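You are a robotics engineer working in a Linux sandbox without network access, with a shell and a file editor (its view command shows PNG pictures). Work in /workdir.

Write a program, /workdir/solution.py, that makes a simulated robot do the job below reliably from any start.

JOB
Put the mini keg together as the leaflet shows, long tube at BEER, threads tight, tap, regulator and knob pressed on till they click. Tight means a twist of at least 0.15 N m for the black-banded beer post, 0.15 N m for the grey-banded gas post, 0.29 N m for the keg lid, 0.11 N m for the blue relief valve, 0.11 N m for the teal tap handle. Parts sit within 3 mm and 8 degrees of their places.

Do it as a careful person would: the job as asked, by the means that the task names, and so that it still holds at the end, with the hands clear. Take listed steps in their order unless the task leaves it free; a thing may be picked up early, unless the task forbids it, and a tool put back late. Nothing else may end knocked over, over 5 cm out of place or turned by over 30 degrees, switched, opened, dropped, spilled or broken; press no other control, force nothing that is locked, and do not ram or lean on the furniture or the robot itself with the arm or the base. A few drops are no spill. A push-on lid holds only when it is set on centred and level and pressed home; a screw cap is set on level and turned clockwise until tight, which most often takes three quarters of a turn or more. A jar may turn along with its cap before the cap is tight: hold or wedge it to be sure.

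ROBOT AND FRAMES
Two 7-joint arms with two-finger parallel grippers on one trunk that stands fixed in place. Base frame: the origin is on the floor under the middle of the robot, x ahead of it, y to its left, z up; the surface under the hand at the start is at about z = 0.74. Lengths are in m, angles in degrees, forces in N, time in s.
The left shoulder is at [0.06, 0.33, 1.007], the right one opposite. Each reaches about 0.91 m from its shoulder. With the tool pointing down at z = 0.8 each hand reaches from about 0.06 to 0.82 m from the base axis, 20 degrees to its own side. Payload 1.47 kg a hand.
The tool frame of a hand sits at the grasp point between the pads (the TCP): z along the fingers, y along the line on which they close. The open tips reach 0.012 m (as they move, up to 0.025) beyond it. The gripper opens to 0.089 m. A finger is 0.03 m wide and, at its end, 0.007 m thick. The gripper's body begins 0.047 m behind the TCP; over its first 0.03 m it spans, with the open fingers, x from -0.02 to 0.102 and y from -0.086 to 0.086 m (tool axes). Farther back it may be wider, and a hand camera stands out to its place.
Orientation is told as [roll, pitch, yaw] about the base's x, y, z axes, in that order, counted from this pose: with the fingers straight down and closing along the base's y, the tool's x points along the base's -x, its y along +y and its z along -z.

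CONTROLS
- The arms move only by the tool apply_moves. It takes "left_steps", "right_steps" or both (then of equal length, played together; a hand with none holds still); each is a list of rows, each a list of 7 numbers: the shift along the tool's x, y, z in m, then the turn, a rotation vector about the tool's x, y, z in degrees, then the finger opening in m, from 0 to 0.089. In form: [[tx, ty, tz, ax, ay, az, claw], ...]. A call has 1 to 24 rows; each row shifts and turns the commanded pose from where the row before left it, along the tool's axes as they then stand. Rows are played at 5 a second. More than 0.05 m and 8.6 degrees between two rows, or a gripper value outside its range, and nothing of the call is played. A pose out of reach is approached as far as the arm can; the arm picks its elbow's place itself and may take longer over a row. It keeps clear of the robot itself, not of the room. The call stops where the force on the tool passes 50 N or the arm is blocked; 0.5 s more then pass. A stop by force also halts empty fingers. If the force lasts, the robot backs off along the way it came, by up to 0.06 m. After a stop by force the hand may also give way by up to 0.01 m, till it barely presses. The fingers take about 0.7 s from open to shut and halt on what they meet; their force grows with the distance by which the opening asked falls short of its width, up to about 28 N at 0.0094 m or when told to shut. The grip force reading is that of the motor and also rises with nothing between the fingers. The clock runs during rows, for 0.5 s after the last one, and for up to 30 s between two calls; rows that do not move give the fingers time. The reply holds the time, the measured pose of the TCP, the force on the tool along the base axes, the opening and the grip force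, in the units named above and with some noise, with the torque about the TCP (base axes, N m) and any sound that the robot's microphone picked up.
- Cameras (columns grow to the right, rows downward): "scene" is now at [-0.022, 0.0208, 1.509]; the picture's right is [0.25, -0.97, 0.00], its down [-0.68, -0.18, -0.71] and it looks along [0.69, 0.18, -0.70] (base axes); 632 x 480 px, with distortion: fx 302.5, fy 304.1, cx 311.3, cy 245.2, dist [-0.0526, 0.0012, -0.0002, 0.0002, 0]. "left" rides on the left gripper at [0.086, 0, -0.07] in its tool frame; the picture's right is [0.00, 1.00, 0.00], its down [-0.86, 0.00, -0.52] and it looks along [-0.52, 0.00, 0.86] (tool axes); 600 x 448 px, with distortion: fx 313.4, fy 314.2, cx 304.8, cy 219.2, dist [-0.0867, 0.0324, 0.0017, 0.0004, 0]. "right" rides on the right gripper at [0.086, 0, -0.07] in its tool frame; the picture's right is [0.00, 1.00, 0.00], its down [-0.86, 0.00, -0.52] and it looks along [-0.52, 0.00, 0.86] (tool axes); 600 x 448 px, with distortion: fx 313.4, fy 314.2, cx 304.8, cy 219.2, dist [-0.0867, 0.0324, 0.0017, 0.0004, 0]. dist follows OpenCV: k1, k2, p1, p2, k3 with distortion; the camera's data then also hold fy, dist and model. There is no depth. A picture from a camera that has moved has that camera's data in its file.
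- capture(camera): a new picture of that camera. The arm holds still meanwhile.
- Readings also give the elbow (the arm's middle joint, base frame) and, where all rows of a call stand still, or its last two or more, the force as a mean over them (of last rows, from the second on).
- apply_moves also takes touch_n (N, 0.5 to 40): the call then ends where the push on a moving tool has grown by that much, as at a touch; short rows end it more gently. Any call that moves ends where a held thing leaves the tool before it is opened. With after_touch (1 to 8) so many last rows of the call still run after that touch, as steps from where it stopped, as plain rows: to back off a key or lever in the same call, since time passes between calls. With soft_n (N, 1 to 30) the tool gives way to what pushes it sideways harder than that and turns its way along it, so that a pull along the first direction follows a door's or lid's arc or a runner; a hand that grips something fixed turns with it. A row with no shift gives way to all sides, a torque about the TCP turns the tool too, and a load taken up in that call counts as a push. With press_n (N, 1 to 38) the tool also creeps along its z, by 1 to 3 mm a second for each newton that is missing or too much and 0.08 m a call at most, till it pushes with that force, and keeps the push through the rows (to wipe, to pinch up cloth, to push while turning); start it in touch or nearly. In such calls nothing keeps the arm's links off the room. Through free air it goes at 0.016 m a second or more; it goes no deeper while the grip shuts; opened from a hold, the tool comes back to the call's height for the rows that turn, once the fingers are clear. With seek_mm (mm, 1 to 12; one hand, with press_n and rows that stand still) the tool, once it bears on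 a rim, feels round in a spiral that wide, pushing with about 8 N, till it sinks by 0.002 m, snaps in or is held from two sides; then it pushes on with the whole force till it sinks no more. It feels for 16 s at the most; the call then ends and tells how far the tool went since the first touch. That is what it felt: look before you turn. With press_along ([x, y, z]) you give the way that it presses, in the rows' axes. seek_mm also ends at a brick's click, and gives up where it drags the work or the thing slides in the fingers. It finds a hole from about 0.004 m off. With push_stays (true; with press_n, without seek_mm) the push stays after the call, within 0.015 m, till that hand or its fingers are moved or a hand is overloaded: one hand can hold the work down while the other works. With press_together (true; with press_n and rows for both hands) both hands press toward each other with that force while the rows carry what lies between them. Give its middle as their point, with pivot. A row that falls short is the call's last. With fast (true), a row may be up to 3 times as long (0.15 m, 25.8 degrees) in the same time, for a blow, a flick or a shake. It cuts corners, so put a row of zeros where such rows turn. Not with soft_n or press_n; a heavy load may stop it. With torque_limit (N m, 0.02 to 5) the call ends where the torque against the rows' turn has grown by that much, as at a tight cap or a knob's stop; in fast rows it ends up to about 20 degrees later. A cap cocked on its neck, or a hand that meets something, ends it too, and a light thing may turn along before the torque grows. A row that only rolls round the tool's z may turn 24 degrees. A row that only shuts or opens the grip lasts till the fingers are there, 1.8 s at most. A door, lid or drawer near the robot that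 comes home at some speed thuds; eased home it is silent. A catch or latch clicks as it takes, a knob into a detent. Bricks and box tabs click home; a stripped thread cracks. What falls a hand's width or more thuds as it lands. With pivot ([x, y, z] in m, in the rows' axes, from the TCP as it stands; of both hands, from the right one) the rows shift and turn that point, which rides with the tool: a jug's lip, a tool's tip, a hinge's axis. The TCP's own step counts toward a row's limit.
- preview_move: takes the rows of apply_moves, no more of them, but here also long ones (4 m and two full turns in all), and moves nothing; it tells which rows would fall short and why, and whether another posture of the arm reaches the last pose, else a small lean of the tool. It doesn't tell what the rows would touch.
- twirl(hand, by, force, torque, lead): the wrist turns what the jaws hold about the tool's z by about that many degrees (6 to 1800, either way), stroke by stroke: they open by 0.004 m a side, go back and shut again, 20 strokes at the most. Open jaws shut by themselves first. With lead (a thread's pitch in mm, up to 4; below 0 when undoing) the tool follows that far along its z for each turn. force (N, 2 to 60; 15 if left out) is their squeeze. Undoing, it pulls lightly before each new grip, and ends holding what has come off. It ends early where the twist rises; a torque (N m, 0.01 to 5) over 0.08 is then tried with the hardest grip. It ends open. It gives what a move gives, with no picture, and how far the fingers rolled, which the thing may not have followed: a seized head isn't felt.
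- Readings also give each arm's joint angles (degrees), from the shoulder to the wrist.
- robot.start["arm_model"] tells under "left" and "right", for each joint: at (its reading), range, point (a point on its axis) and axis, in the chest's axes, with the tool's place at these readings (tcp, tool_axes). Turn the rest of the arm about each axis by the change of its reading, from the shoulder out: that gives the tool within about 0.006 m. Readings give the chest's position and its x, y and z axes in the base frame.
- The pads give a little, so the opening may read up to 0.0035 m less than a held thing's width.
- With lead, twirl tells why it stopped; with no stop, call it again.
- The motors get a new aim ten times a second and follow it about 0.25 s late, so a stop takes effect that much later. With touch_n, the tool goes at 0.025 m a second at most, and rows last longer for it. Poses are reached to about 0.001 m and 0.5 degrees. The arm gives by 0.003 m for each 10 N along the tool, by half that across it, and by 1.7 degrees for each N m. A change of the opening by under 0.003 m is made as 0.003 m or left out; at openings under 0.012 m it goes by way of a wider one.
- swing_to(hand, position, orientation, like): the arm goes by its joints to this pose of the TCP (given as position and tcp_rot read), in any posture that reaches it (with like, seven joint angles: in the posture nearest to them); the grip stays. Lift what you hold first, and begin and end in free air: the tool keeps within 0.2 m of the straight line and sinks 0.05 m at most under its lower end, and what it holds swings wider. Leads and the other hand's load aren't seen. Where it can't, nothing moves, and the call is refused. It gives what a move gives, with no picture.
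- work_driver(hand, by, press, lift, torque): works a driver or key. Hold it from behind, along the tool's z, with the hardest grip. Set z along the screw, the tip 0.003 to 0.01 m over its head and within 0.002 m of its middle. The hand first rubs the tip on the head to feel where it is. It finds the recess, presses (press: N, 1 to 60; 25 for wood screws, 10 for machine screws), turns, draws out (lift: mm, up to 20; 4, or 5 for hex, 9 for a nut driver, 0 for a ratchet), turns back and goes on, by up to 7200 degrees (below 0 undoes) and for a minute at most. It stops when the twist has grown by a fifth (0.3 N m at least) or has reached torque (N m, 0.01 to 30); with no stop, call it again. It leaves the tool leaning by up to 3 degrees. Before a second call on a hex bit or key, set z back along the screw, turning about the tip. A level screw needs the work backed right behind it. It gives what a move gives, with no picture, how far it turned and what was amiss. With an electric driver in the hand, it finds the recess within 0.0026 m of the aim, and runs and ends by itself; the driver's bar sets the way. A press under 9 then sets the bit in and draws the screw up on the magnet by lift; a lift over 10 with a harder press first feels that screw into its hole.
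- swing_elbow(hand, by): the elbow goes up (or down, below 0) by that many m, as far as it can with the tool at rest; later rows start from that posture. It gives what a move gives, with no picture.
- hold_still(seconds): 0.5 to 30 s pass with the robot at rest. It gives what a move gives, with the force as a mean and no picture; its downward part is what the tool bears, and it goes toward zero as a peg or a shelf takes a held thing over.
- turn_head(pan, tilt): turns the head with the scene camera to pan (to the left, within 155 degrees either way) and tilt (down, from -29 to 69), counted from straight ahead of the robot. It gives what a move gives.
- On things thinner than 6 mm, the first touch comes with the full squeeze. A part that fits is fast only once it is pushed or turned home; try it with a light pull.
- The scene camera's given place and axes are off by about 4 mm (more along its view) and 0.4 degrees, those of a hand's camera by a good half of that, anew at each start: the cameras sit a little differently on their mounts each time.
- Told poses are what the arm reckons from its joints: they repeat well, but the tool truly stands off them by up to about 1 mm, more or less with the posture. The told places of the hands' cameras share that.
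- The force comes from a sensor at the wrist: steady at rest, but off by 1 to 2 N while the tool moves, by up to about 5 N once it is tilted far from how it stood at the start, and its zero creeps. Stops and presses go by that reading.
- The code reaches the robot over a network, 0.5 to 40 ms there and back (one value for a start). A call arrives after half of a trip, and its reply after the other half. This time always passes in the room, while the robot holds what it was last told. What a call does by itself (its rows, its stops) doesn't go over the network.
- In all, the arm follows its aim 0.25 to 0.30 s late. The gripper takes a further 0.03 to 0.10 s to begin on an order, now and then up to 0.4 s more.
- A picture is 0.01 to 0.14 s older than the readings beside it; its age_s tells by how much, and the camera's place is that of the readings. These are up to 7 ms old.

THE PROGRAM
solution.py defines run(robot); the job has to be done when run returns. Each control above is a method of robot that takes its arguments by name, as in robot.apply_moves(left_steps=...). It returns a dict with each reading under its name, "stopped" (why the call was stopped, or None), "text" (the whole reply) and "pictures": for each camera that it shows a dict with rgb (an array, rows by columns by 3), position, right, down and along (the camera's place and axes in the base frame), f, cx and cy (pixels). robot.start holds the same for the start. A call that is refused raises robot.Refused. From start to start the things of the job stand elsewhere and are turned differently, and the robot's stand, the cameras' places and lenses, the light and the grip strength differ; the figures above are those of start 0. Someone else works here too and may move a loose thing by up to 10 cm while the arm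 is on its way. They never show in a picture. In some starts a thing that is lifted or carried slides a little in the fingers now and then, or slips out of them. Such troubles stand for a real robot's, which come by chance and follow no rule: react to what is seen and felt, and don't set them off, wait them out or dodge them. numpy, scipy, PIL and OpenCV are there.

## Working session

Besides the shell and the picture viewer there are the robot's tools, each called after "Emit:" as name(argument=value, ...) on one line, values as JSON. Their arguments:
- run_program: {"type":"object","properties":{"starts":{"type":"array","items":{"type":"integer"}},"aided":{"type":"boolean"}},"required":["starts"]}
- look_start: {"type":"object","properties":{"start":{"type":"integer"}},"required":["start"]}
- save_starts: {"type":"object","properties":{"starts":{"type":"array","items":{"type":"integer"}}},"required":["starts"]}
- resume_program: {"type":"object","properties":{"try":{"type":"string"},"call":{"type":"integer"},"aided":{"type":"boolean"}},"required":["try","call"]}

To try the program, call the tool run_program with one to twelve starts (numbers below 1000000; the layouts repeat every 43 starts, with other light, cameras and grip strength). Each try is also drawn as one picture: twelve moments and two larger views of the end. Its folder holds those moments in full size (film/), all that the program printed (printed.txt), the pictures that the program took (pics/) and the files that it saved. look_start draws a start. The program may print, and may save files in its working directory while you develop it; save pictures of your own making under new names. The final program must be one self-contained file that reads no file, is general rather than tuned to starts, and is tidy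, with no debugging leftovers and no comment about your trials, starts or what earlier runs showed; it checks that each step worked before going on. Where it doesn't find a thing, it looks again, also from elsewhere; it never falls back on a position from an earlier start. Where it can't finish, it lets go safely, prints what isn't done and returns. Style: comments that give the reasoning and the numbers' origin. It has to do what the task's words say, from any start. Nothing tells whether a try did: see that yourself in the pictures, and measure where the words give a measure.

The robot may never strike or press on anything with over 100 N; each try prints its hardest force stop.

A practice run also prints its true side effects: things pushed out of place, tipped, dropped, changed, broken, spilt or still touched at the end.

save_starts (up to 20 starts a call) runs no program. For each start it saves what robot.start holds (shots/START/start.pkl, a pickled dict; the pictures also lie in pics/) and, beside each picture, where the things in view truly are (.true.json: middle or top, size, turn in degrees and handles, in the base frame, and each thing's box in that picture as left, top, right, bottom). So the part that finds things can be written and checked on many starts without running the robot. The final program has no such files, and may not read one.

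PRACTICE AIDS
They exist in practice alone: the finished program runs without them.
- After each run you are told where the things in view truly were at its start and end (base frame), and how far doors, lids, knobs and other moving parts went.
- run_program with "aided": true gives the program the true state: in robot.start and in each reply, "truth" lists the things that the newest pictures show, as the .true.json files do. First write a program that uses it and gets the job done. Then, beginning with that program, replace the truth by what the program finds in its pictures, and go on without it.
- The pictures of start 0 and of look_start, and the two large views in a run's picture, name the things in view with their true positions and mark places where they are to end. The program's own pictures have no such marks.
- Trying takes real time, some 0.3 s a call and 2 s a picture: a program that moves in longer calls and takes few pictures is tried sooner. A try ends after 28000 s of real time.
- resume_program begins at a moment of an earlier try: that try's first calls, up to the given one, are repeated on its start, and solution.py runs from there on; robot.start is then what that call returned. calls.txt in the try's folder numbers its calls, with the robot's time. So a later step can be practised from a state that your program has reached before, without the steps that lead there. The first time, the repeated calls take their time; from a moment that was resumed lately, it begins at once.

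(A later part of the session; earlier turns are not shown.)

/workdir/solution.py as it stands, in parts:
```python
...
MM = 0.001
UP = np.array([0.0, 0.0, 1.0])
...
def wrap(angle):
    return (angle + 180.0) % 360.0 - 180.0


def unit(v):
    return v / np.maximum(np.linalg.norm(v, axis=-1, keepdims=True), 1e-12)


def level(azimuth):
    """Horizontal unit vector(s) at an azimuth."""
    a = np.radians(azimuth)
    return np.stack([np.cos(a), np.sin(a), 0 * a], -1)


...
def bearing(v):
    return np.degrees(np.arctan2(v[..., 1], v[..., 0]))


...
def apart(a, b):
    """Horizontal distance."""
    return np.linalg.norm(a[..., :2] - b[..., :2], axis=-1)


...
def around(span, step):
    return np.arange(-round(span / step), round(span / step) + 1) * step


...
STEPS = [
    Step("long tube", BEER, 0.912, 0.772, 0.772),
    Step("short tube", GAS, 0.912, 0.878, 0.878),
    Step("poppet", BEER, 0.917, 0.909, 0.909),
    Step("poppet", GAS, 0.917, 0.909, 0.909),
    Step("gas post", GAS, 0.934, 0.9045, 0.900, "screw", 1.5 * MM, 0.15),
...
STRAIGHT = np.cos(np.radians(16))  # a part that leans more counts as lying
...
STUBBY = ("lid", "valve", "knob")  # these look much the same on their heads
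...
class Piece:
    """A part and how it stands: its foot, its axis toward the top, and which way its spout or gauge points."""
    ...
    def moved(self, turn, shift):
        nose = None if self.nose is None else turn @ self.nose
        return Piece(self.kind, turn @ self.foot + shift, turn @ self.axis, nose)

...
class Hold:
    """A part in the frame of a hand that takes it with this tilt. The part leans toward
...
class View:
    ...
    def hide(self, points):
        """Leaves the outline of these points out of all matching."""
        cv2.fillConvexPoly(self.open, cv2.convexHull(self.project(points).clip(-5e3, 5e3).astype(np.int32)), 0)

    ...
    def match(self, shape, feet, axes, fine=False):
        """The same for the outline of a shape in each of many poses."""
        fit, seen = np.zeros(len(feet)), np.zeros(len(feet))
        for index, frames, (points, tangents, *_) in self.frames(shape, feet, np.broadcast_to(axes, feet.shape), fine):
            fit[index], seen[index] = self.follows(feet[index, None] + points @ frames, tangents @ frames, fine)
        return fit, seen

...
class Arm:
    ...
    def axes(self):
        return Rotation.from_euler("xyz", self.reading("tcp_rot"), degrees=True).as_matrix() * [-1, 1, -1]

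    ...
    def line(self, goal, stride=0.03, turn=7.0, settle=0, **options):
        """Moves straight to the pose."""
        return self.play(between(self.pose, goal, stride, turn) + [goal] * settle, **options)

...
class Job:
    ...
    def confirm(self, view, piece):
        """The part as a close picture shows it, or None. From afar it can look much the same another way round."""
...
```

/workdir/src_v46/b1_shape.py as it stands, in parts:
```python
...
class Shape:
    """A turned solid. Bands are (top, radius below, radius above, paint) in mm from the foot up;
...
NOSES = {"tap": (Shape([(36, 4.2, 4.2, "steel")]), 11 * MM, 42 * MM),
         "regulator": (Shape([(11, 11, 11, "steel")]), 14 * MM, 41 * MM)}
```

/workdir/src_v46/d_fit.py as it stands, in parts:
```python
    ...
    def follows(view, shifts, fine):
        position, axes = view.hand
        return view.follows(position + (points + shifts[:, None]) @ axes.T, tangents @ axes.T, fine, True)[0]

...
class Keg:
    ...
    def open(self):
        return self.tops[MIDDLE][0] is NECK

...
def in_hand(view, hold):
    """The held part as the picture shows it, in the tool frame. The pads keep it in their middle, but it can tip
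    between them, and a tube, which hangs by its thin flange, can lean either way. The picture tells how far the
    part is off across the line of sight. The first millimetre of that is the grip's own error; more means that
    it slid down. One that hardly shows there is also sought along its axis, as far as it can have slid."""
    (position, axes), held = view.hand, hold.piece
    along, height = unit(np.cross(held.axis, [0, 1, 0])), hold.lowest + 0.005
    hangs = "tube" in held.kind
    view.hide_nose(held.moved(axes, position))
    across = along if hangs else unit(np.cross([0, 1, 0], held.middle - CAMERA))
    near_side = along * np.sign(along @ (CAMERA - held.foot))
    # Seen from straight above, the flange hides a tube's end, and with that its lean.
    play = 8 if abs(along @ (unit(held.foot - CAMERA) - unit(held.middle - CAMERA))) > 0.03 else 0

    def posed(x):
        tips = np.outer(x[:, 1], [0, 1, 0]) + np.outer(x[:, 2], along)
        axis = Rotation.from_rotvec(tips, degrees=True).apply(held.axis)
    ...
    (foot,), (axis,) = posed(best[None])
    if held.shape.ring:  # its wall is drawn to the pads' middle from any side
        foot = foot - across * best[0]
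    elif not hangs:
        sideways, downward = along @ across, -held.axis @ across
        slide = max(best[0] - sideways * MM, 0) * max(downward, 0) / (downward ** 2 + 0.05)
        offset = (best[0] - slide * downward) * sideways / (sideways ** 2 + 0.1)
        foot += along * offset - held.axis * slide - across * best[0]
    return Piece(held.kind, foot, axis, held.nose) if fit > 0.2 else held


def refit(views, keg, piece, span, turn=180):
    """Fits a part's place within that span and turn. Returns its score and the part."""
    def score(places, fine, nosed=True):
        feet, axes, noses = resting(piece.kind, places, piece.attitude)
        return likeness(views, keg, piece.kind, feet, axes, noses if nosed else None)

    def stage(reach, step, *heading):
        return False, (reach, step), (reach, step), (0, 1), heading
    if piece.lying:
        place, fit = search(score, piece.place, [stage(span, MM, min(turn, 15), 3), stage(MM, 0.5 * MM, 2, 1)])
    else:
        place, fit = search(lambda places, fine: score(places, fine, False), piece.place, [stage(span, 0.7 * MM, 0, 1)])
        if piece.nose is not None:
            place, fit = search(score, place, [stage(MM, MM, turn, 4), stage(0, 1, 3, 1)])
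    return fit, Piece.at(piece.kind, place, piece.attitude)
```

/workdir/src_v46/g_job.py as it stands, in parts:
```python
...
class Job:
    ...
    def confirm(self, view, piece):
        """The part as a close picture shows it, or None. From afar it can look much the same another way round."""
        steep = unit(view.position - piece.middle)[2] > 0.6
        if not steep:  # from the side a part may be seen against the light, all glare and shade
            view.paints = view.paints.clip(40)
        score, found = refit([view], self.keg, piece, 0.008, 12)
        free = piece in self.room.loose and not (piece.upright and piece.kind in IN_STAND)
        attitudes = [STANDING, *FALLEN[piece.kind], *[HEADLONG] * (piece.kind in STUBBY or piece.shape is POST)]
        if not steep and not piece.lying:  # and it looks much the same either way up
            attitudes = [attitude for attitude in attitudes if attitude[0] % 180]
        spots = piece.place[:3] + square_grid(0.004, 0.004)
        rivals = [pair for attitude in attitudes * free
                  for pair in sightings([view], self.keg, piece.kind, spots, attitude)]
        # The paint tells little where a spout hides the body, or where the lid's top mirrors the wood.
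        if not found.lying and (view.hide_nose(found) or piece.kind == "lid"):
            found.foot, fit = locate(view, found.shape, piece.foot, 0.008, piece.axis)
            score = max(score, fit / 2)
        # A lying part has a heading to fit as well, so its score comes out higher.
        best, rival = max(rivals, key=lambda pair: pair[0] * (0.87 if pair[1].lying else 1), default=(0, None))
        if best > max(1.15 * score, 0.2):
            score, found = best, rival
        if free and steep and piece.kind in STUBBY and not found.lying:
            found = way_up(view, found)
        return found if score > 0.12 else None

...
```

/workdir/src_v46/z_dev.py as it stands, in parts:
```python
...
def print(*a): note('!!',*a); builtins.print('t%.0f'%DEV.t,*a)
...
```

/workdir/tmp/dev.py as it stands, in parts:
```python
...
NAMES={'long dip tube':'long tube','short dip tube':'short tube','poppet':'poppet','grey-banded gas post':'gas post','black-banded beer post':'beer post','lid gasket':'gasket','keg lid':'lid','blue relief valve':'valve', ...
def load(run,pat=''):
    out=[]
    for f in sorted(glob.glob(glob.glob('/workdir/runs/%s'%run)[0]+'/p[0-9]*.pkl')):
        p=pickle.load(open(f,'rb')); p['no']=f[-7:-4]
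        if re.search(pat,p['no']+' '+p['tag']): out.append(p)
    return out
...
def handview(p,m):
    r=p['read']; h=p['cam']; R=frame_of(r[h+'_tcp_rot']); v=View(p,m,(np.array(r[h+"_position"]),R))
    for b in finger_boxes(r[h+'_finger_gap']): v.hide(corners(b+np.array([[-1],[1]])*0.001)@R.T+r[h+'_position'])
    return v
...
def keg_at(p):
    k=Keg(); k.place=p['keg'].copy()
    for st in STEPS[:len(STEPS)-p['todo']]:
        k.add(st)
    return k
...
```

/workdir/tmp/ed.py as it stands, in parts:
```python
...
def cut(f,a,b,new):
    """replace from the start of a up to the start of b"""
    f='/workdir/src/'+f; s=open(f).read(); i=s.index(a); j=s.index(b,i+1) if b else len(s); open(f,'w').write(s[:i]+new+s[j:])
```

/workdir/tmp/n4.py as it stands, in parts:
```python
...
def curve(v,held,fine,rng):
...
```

```bash
cd /workdir && cp -r src src_v46_final 2>/dev/null; cp solution.py tmp/solution_049.py; cat tmp/ed.py; cat tmp/build.sh; python - <<'E'
import re
def sub(f,a,b):
    s=open(f).read(); assert s.count(a)==1,(f,a,s.count(a)); open(f,'w').write(s.replace(a,b))
sub('src/d_fit.py','''    hangs = "tube" in held.kind
    view.hide_nose''','''    hangs, unhidden = "tube" in held.kind, view.open.copy()
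    view.hide_nose''')
sub('src/d_fit.py','''    return Piece(held.kind, foot, axis, held.nose) if fit > 0.2 else held
''','''    if fit <= 0.2:
        return held
    piece, view.open = Piece(held.kind, foot, axis, held.nose), unhidden
    if piece.nose is not None:
        piece.nose = axes.T @ pointing(view, piece.moved(axes, position))
    return piece


def pointing(view, piece):
    """The way that a held part's spout or gauge points; the closing pads can turn it by some 6 degrees.
    Where too little of it shows past the body and the fingers, it is taken to point as before."""
    left = unit(np.cross(piece.axis, piece.nose))
    ahead, ring = np.cross(left, piece.axis), level(np.arange(0, 360, 15.0))
    frame = np.array([ahead, left, piece.axis])
    before = ahead @ unit(view.position - piece.middle) > 0.2
    for z0, z1, r0, r1, _ in [] if before else piece.shape.bands:
        view.hide(piece.foot + np.vstack([ring * (r + 0.7 * MM) + z * UP for z, r in ((z0, r0), (z1, r1))]) @ frame)
    noses = level(around(15, 0.5)) @ frame
    if piece.kind == "tap":  # the two sides of the spout's pipe
        middles, tangents = (line[:, :1] * noses[:, None] + line[:, 1:] * piece.axis for line in (SPOUT, SPOUT_RUN))
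        sides = unit(np.cross(tangents, view.position - piece.foot - middles)) * SPOUT_RADIUS
        fit, seen = view.follows(piece.foot + np.hstack([middles + sides, middles - sides]), np.tile(tangents, (2, 1)), True)
    else:
        gauge, out, height = DIAL if before else NOSES[piece.kind]
        fit, seen = view.match(gauge, piece.foot + piece.axis * height + noses * out, noses, True)
    best = (fit * seen).argmax()
    return noses[best] if fit[best] > 0.4 and seen[best] > 0.17 else ahead
''')
sub('src/b1_shape.py','''         "regulator": (Shape([(11, 11, 11, "steel")]), 14 * MM, 41 * MM)}''','''         "regulator": (Shape([(11, 11, 11, "steel")]), 14 * MM, 41 * MM)}
# From close by, the gauge's sharpest edge is that of its dial, and the spout shows its bend: here are points on
# the pipe's middle line, out from the axis and up from the foot, and the way it runs at each.
DIAL = Shape([(0.2, 9.7, 9.7, "white")]), 24.8 * MM, 40.5 * MM
SPOUT = np.vstack([np.linspace((12, 42.2), (30, 42.2), 12), np.linspace((36.5, 37), (42.7, 26), 8)]) * MM
SPOUT_RUN, SPOUT_RADIUS = np.array([(1, 0)] * 12 + [(0.49, -0.87)] * 8) * MM, 5 * MM''')
sub('src/g_job.py','''        if free and steep and piece.kind in STUBBY and not found.lying:
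''','''        # A finger may hide much of a spout, so a heading from close by is no better than the one known before.
        if found.nose is not None and found.upright and piece.upright and apart(found.foot, piece.foot) < 0.005:
            found.nose = unit(found.nose + piece.nose) if found.nose @ piece.nose > STRAIGHT else found.nose
        if free and steep and piece.kind in STUBBY and not found.lying:
''')
E
cat > tmp/n7.py <<'E'
__name__='x'; exec(open('/workdir/tmp/n4.py').read())
res=[]
for r,v,q in D:
    if not np.isfinite(r['true']): continue
    g='pin' if int(r['width'])<10 else 'toward' if abs(r['turn'])<45 else 'away' if abs(r['turn'])>135 else 'side'
    pos,ax=v.hand; w=q.moved(ax,pos); n=pointing(v,w); d=wrap(bearing(n)-bearing(w.nose))
    res.append((r['kind'],g,r['true'],d,r))
for k in sorted({x[:2] for x in res}):
    a=np.array([x[2:4] for x in res if x[:2]==k]); e=a[:,1]-a[:,0]
    print(k,len(a),'changed',(abs(a[:,1])>0.2).sum(),'before rms %.1f max %.1f  after rms %.1f max %.1f'%(np.sqrt((a[:,0]**2).mean()),abs(a[:,0]).max(),np.sqrt((e**2).mean()),abs(e).max()))
    for x in res:
        if x[:2]==k and abs(x[3]-x[2])>2.2: print('    ',x[4]['run'],'tilt',x[4]['tilt'],'turn %.0f'%x[4]['turn'],np.round(x[2:4],2))
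E
python tmp/n7.py
```

```text
def sub(f,a,b,cnt=1):
    f='/workdir/src/'+f; s=open(f).read(); assert a in s,(f,a); open(f,'w').write(s.replace(a,b,cnt))
def cut(f,a,b,new):
    """replace from the start of a up to the start of b"""
    f='/workdir/src/'+f; s=open(f).read(); i=s.index(a); j=s.index(b,i+1) if b else len(s); open(f,'w').write(s[:i]+new+s[j:])
#!/bin/sh
# usage: build.sh final | dev [True|False]
cd /workdir
if [ "$1" = final ]; then cat src/[a-y]*.py > solution.py; else (cat src/[a-z]*.py; echo "CHEAT=${2:-False}"; [ -n "$3" ] && cat $3) > solution.py; fi
python3 -c "import ast;ast.parse(open('solution.py').read())" && wc -l solution.py
('regulator', 'away') 73 changed 60 before rms 3.0 max 10.2  after rms 1.8 max 10.2
     034_start20 tilt -10 turn -180 [4.56 0.  ]
     037_start64 tilt 25 turn 180 [-6.12 -0.  ]
     039_start63 tilt -5 turn -180 [ 2.8 -0. ]
     044_start114 tilt 10 turn 180 [-10.2   0. ]
     047_start140 tilt 0 turn -180 [ 4.84 -0.  ]
('regulator', 'pin') 2 changed 1 before rms 4.4 max 5.9  after rms 10.0 max 12.9
     040_start70 tilt 10 turn 90 [-1.93 11.  ]
     044_start113 tilt 10 turn 90 [ 5.85 -0.  ]
('regulator', 'toward') 21 changed 18 before rms 2.3 max 5.7  after rms 0.4 max 1.1
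('tap', 'away') 46 changed 25 before rms 2.0 max 5.3  after rms 1.2 max 4.8
     034_start22 tilt -5 turn -180 [-4.81 -0.  ]
     041_start100 tilt 0 turn -180 [-1.42  1.  ]
     045_start107 tilt 5 turn -180 [-1.43  1.01]
('tap', 'pin') 11 changed 8 before rms 2.9 max 7.1  after rms 1.5 max 3.5
     044_start106 tilt 20 turn 150 [-3.47  0.  ]
     048_start149 tilt 0 turn -90 [1.7 4. ]
('tap', 'toward') 29 changed 27 before rms 1.5 max 3.8  after rms 0.5 max 1.6
```

```bash
cd /workdir && python - <<'E'
exec(open('tmp/ed.py').read())
cut('d_fit.py','def pointing(','def refit(','''def pointing(view, piece):
    """The way that a held part's spout or gauge points; the closing pads can turn it by some 6 degrees. Where too
    little of it shows, or the stubby gauge shows only from the side, it is taken to point as before."""
    left = unit(np.cross(piece.axis, piece.nose))
    ahead, ring = np.cross(left, piece.axis), level(np.arange(0, 360, 15.0))
    frame, sight = np.array([ahead, left, piece.axis]), unit(view.position - piece.middle)
    in_front, noses = ahead @ sight > 0.2, level(around(15, 0.5)) @ frame
    for z0, z1, r0, r1, _ in [] if in_front else piece.shape.bands:
        view.hide(piece.foot + np.vstack([ring * (r + 0.7 * MM) + z * UP for z, r in ((z0, r0), (z1, r1))]) @ frame)
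    if piece.kind == "tap":  # the two sides of the spout's pipe
        middles, runs = (line[:, :1] * noses[:, None] + line[:, 1:] * piece.axis for line in (SPOUT, SPOUT_RUN))
        sides = unit(np.cross(runs, view.position - piece.foot - middles)) * SPOUT_RADIUS
        fit, seen = view.follows(piece.foot + np.hstack([middles + sides, middles - sides]), np.hstack([runs] * 2), True)
        clear = (fit > 0.4) & (seen > 0.17)
    else:
        gauge, out, height = DIAL if in_front else NOSES[piece.kind]
        fit, seen = view.match(gauge, piece.foot + piece.axis * height + noses * out, noses, True)
        clear = (fit > 0.25) & (seen > 0.08) & (abs(left @ sight) < 0.2)
    best = (fit * np.minimum(seen, 0.17)).argmax()
    return noses[best] if clear[best] else ahead


''')
E
python tmp/n7.py; python - <<'E'
__name__='x'; exec(open('/workdir/tmp/n4.py').read())
rng=around(15,0.5); a=[]
for r,v,q in D:
    if r['kind']=='regulator' and int(r['width'])>10:
        if abs(r['turn'])>135:
            f,s=curve(v,q,True,rng); i=(f*np.minimum(s,0.17)).argmax(); a.append((f[i],s[i],rng[i]-r['true'],float(r['tilt'])))
a=np.array(a); print(a[np.argsort(a[:,0])][:6].round(2)); print(a[np.argsort(a[:,1])][:10].round(2))
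E
```

```text
('regulator', 'away') 73 changed 70 before rms 3.0 max 10.2  after rms 0.6 max 1.9
('regulator', 'pin') 2 changed 0 before rms 4.4 max 5.9  after rms 4.4 max 5.9
     044_start113 tilt 10 turn 90 [ 5.85 -0.  ]
('regulator', 'toward') 21 changed 19 before rms 2.3 max 5.7  after rms 0.4 max 1.0
('tap', 'away') 46 changed 22 before rms 2.0 max 5.3  after rms 1.3 max 4.8
     034_start22 tilt -5 turn -180 [-4.81 -0.  ]
     041_start100 tilt 0 turn -180 [-1.42  1.  ]
     048_start141 tilt 0 turn 180 [-2.6 -0. ]
('tap', 'pin') 11 changed 8 before rms 2.9 max 7.1  after rms 1.5 max 3.5
     044_start106 tilt 20 turn 150 [-3.47  0.  ]
     048_start149 tilt 0 turn -90 [1.7 4. ]
('tap', 'toward') 29 changed 27 before rms 1.5 max 3.8  after rms 0.5 max 1.6
[[  0.24   0.32  -0.8   10.  ]
 [  0.28   0.62  -0.38  25.  ]
 [  0.47   0.72  -0.66  25.  ]
 [  0.49   0.12   0.56 -10.  ]
 [  0.5    0.49   0.75  15.  ]
 [  0.51   0.11  -0.56 -10.  ]]
[[  0.51   0.11  -0.56 -10.  ]
 [  0.49   0.12   0.56 -10.  ]
 [  0.75   0.12  -0.68  -5.  ]
 [  0.66   0.14   0.2   -5.  ]
 [  0.62   0.15  -0.8    0.  ]
 [  0.74   0.16  -0.34   0.  ]
 [  0.71   0.16   0.8    0.  ]
 [  0.73   0.17   0.6    0.  ]
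 [  0.78   0.17  -0.2    0.  ]
 [  0.59   0.17  -1.1    0.  ]]
```

```bash
cd /workdir && python - <<'E'
exec(open('tmp/ed.py').read())
sub('d_fit.py','''        fit, seen = view.follows(piece.foot + np.hstack([middles + sides, middles - sides]), np.hstack([runs] * 2), True)
''','''        fit, seen = view.follows(piece.foot + np.hstack([middles + sides, middles - sides]), np.tile(runs, (2, 1)), True)
''')
sub('d_fit.py','''        sides = unit(np.cross(runs, view.position - piece.foot - middles)) * SPOUT_RADIUS
        fit, seen = view.follows(piece.foot + np.hstack([middles + sides, middles - sides]), np.tile(runs, (2, 1)), True)
''','''        middles += piece.foot
        sides = unit(np.cross(runs, view.position - middles)) * SPOUT_RADIUS
        fit, seen = view.follows(np.hstack([middles + sides, middles - sides]), np.hstack([runs, runs]), True)
''')
sub('d_fit.py','''        clear = (fit > 0.25) & (seen > 0.08)''','''        clear = (fit > 0.2) & (seen > 0.08)''')
E
sh tmp/build.sh final; awk 'length>120{print FILENAME":"FNR}' solution.py; python -m pyflakes solution.py 2>&1 | head; python tmp/n7.py | grep -v "^   "; cat > tmp/n8.py <<'E'
exec(open('/workdir/tmp/dev.py').read())
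n=0
for run in ('048_start142','048_start148','044_start114'):
  for l in open('runs/%s/log.txt'%run):
    m=re.match(r'#\d+\s+pic (\d+) (sight|approach)',l)
    if not m: continue
    p=pickle.load(open('runs/%s/p%s.pkl'%(run,m[1]),'rb')); v=handview(p,p['mount']); v.cast=p['cast']; step=STEPS[len(STEPS)-p['todo']]
    if m[2]=='sight':
        h=Hold(step.kind,0); h.piece=Piece(*p['held']); h.lowest=p['lowest']; q=in_hand(v,h); n+=1
        if q.nose is not None: print(run,step.kind,'turned by %.1f'%wrap(bearing(v.hand[1]@q.nose)-bearing(v.hand[1]@h.piece.nose)),np.linalg.norm(q.nose).round(3))
    elif step.kind in NOSES:
        class J: pass
        j=J(); j.keg=keg_at(p); j.room=J(); j.room.loose=[Piece(*x) for x in p['loose']]; pc=[x for x in j.room.loose if x.kind==step.kind][0]
        f=Job.confirm(j,v,pc); t=[t for t in p['truth'] if NAMES.get(t['name'])==step.kind][0]
        print(run,step.kind,'confirm err %.1f'%wrap(bearing(f.nose)-t['yaw']+90))
print(n)
E
python tmp/n8.py; diff tmp/solution_049.py solution.py
```

```text
2341 solution.py
python3.13: No module named pyflakes
('regulator', 'away') 73 changed 70 before rms 3.0 max 10.2  after rms 0.6 max 1.9
('regulator', 'pin') 2 changed 0 before rms 4.4 max 5.9  after rms 4.4 max 5.9
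('regulator', 'toward') 21 changed 19 before rms 2.3 max 5.7  after rms 0.4 max 1.0
('tap', 'away') 46 changed 22 before rms 2.0 max 5.3  after rms 1.3 max 4.8
('tap', 'pin') 11 changed 8 before rms 2.9 max 7.1  after rms 1.5 max 3.5
('tap', 'toward') 29 changed 27 before rms 1.5 max 3.8  after rms 0.5 max 1.6
048_start142 tap confirm err 1.0
048_start142 tap turned by -5.0 1.0
048_start142 regulator confirm err -1.5
048_start142 regulator turned by 3.5 1.0
048_start148 tap confirm err -2.0
048_start148 tap turned by 6.5 1.0
048_start148 regulator confirm err 2.0
048_start148 regulator turned by -1.5 1.0
044_start114 tap confirm err -0.5
044_start114 tap turned by -0.0 1.0
044_start114 regulator confirm err 4.0
044_start114 regulator turned by -10.5 1.0
42
210a211,215
> # From close by, the gauge's sharpest edge is that of its dial, and the spout shows its bend: here are points on
> # the pipe's middle line, out from the axis and up from the foot, and the way it runs at each.
> DIAL = Shape([(0.2, 9.7, 9.7, "white")]), 24.8 * MM, 40.5 * MM
> SPOUT = np.vstack([np.linspace((12, 42.2), (30, 42.2), 12), np.linspace((36.5, 37), (42.7, 26), 8)]) * MM
> SPOUT_RUN, SPOUT_RADIUS = np.array([(1, 0)] * 12 + [(0.49, -0.87)] * 8) * MM, 5 * MM
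1051c1056
<     hangs = "tube" in held.kind
---
>     hangs, unhidden = "tube" in held.kind, view.open.copy()
1089c1094,1122
<     return Piece(held.kind, foot, axis, held.nose) if fit > 0.2 else held
---
>     if fit <= 0.2:
>         return held
>     piece, view.open = Piece(held.kind, foot, axis, held.nose), unhidden
>     if piece.nose is not None:
>         piece.nose = axes.T @ pointing(view, piece.moved(axes, position))
>     return piece
> 
> 
> def pointing(view, piece):
>     """The way that a held part's spout or gauge points; the closing pads can turn it by some 6 degrees. Where too
>     little of it shows, or the stubby gauge shows only from the side, it is taken to point as before."""
>     left = unit(np.cross(piece.axis, piece.nose))
>     ahead, ring = np.cross(left, piece.axis), level(np.arange(0, 360, 15.0))
>     frame, sight = np.array([ahead, left, piece.axis]), unit(view.position - piece.middle)
>     in_front, noses = ahead @ sight > 0.2, level(around(15, 0.5)) @ frame
>     for z0, z1, r0, r1, _ in [] if in_front else piece.shape.bands:
>         view.hide(piece.foot + np.vstack([ring * (r + 0.7 * MM) + z * UP for z, r in ((z0, r0), (z1, r1))]) @ frame)
>     if piece.kind == "tap":  # the two sides of the spout's pipe
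>         middles, runs = (line[:, :1] * noses[:, None] + line[:, 1:] * piece.axis for line in (SPOUT, SPOUT_RUN))
>         middles += piece.foot
>         sides = unit(np.cross(runs, view.position - middles)) * SPOUT_RADIUS
>         fit, seen = view.follows(np.hstack([middles + sides, middles - sides]), np.hstack([runs, runs]), True)
>         clear = (fit > 0.4) & (seen > 0.17)
>     else:
>         gauge, out, height = DIAL if in_front else NOSES[piece.kind]
>         fit, seen = view.match(gauge, piece.foot + piece.axis * height + noses * out, noses, True)
>         clear = (fit > 0.2) & (seen > 0.08) & (abs(left @ sight) < 0.2)
>     best = (fit * np.minimum(seen, 0.17)).argmax()
>     return noses[best] if clear[best] else ahead
2033a2067,2069
>         # A finger may hide much of a spout, so a heading from close by is no better than the one known before.
>         if found.nose is not None and found.upright and piece.upright and apart(found.foot, piece.foot) < 0.005:
>             found.nose = unit(found.nose + piece.nose) if found.nose @ piece.nose > STRAIGHT else found.nose
```

Emit:
run_program(starts=[36,114], aided=false)

```text
start 36: the program ran to its end; ended at 782 s after 415 calls; force stops 0; side effects: none; picture: runs/050_start36/film.png
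truly, at the start (base frame, m): long dip tube middle [0.656, 0.291, 0.82], turned -93.0 degrees; poppet middle [0.651, 0.195, 0.772], turned -93.0 degrees; short dip tube middle [0.75, 0.117, 0.759], turned -154.0 degrees; poppet middle [0.648, 0.147, 0.772], turned -93.0 degrees; lid gasket middle [0.422, -0.149, 0.743], turned -119.0 degrees; black-banded beer post middle [0.457, -0.01, 0.76], turned -114.0 degrees; grey-banded gas post middle [0.445, 0.292, 0.76], turned -12.0 degrees; grey gas regulator middle [0.727, -0.219, 0.772], turned 29.0 degrees; keg lid middle [0.482, -0.268, 0.749], turned 50.0 degrees; blue relief valve middle [0.408, 0.027, 0.75], turned -43.0 degrees; teal tap handle middle [0.743, -0.129, 0.767], turned 82.0 degrees; yellow pressure knob middle [0.394, -0.352, 0.747], turned 161.0 degrees; valve rest middle [0.57, -0.32, 0.745], turned -90.0 degrees; mini keg middle [0.6, -0.05, 0.843], turned -90.0 degrees; tube stand middle [0.652, 0.219, 0.754], turned -93.0 degrees; worn washer middle [0.46, -0.55, 0.744], turned -90.0 degrees
truly, at the end (base frame, m): long dip tube middle [0.598, -0.124, 0.844], turned -111.0 degrees; poppet middle [0.609, 0.011, 0.921], turned -97.0 degrees; poppet middle [0.598, -0.124, 0.921], turned -99.0 degrees; lid gasket middle [0.602, -0.056, 0.903], turned -60.0 degrees; black-banded beer post middle [0.598, -0.125, 0.92], turned -128.0 degrees; black beer tap middle [0.582, -0.123, 0.959], turned -95.0 degrees; grey-banded gas post middle [0.608, 0.011, 0.92], turned 33.0 degrees; grey gas regulator middle [0.603, 0.011, 0.958], turned -94.0 degrees; keg lid middle [0.603, -0.057, 0.915], turned 42.0 degrees; blue relief valve middle [0.603, -0.057, 0.929], turned -40.0 degrees; teal tap handle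 middle [0.598, -0.125, 1.006], turned 54.0 degrees; yellow pressure knob middle [0.608, 0.011, 0.986], turned -59.0 degrees; blue hose plug middle [0.411, 0.549, 0.748], turned 0.0 degrees; knurled bonnet middle [0.46, -0.65, 0.75], turned 90.0 degrees; worn washer middle [0.46, -0.55, 0.744], turned -90.0 degrees; blue hose plug middle [0.479, 0.549, 0.748], turned 0.0 degrees

start 114: the program ran to its end; ended at 855 s after 484 calls; force stops 0; side effects: none; picture: runs/050_start114/film.png
truly, at the start (base frame, m): long dip tube middle [0.639, 0.223, 0.82], turned -90.0 degrees; poppet middle [0.639, 0.127, 0.772], turned -90.0 degrees; short dip tube middle [0.573, 0.103, 0.759], turned 25.0 degrees; poppet middle [0.639, 0.079, 0.772], turned -90.0 degrees; lid gasket middle [0.486, 0.063, 0.743], turned -11.0 degrees; black-banded beer post middle [0.389, -0.264, 0.76], turned 92.0 degrees; black beer tap middle [0.628, -0.287, 0.772], turned -120.0 degrees; grey-banded gas post middle [0.527, 0.135, 0.76], turned 6.0 degrees; grey gas regulator middle [0.708, -0.326, 0.772], turned -16.0 degrees; keg lid middle [0.702, -0.207, 0.749], turned -96.0 degrees; blue relief valve middle [0.71, -0.069, 0.75], turned 73.0 degrees; teal tap handle middle [0.389, -0.067, 0.767], turned -106.0 degrees; yellow pressure knob middle [0.405, -0.413, 0.747], turned -122.0 degrees; mini keg middle [0.55, -0.1, 0.843], turned -90.0 degrees; tube stand middle [0.639, 0.151, 0.754], turned -90.0 degrees; valve rest middle [0.52, -0.37, 0.745], turned -90.0 degrees
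truly, at the end (base frame, m): lid gasket middle [0.55, -0.103, 0.903], turned -12.0 degrees; black-banded beer post middle [0.549, -0.17, 0.92], turned 154.0 degrees; black beer tap middle [0.533, -0.17, 0.959], turned -91.0 degrees; grey-banded gas post middle [0.552, -0.034, 0.92], turned 39.0 degrees; grey gas regulator middle [0.547, -0.034, 0.958], turned -92.0 degrees; keg lid middle [0.55, -0.102, 0.915], turned 2.0 degrees; blue relief valve middle [0.55, -0.102, 0.929], turned -6.0 degrees; teal tap handle middle [0.549, -0.17, 1.006], turned -178.0 degrees; yellow pressure knob middle [0.552, -0.034, 0.986], turned -174.0 degrees; blue hose plug middle [0.361, 0.499, 0.748], turned 0.0 degrees; worn washer middle [0.41, -0.6, 0.744], turned -90.0 degrees; blue hose plug middle [0.429, 0.499, 0.748], turned 0.0 degrees; knurled bonnet middle [0.41, -0.7, 0.75], turned 90.0 degrees; new washer middle [0.51, -0.6, 0.756], turned -90.0 degrees; red hose plug middle [0.476, 0.499, 0.748], turned 0.0 degrees; washer block middle [0.51, -0.6, 0.749], turned -90.0 degrees
long tube: the long tube slipped out
knob: the knob slipped out
```

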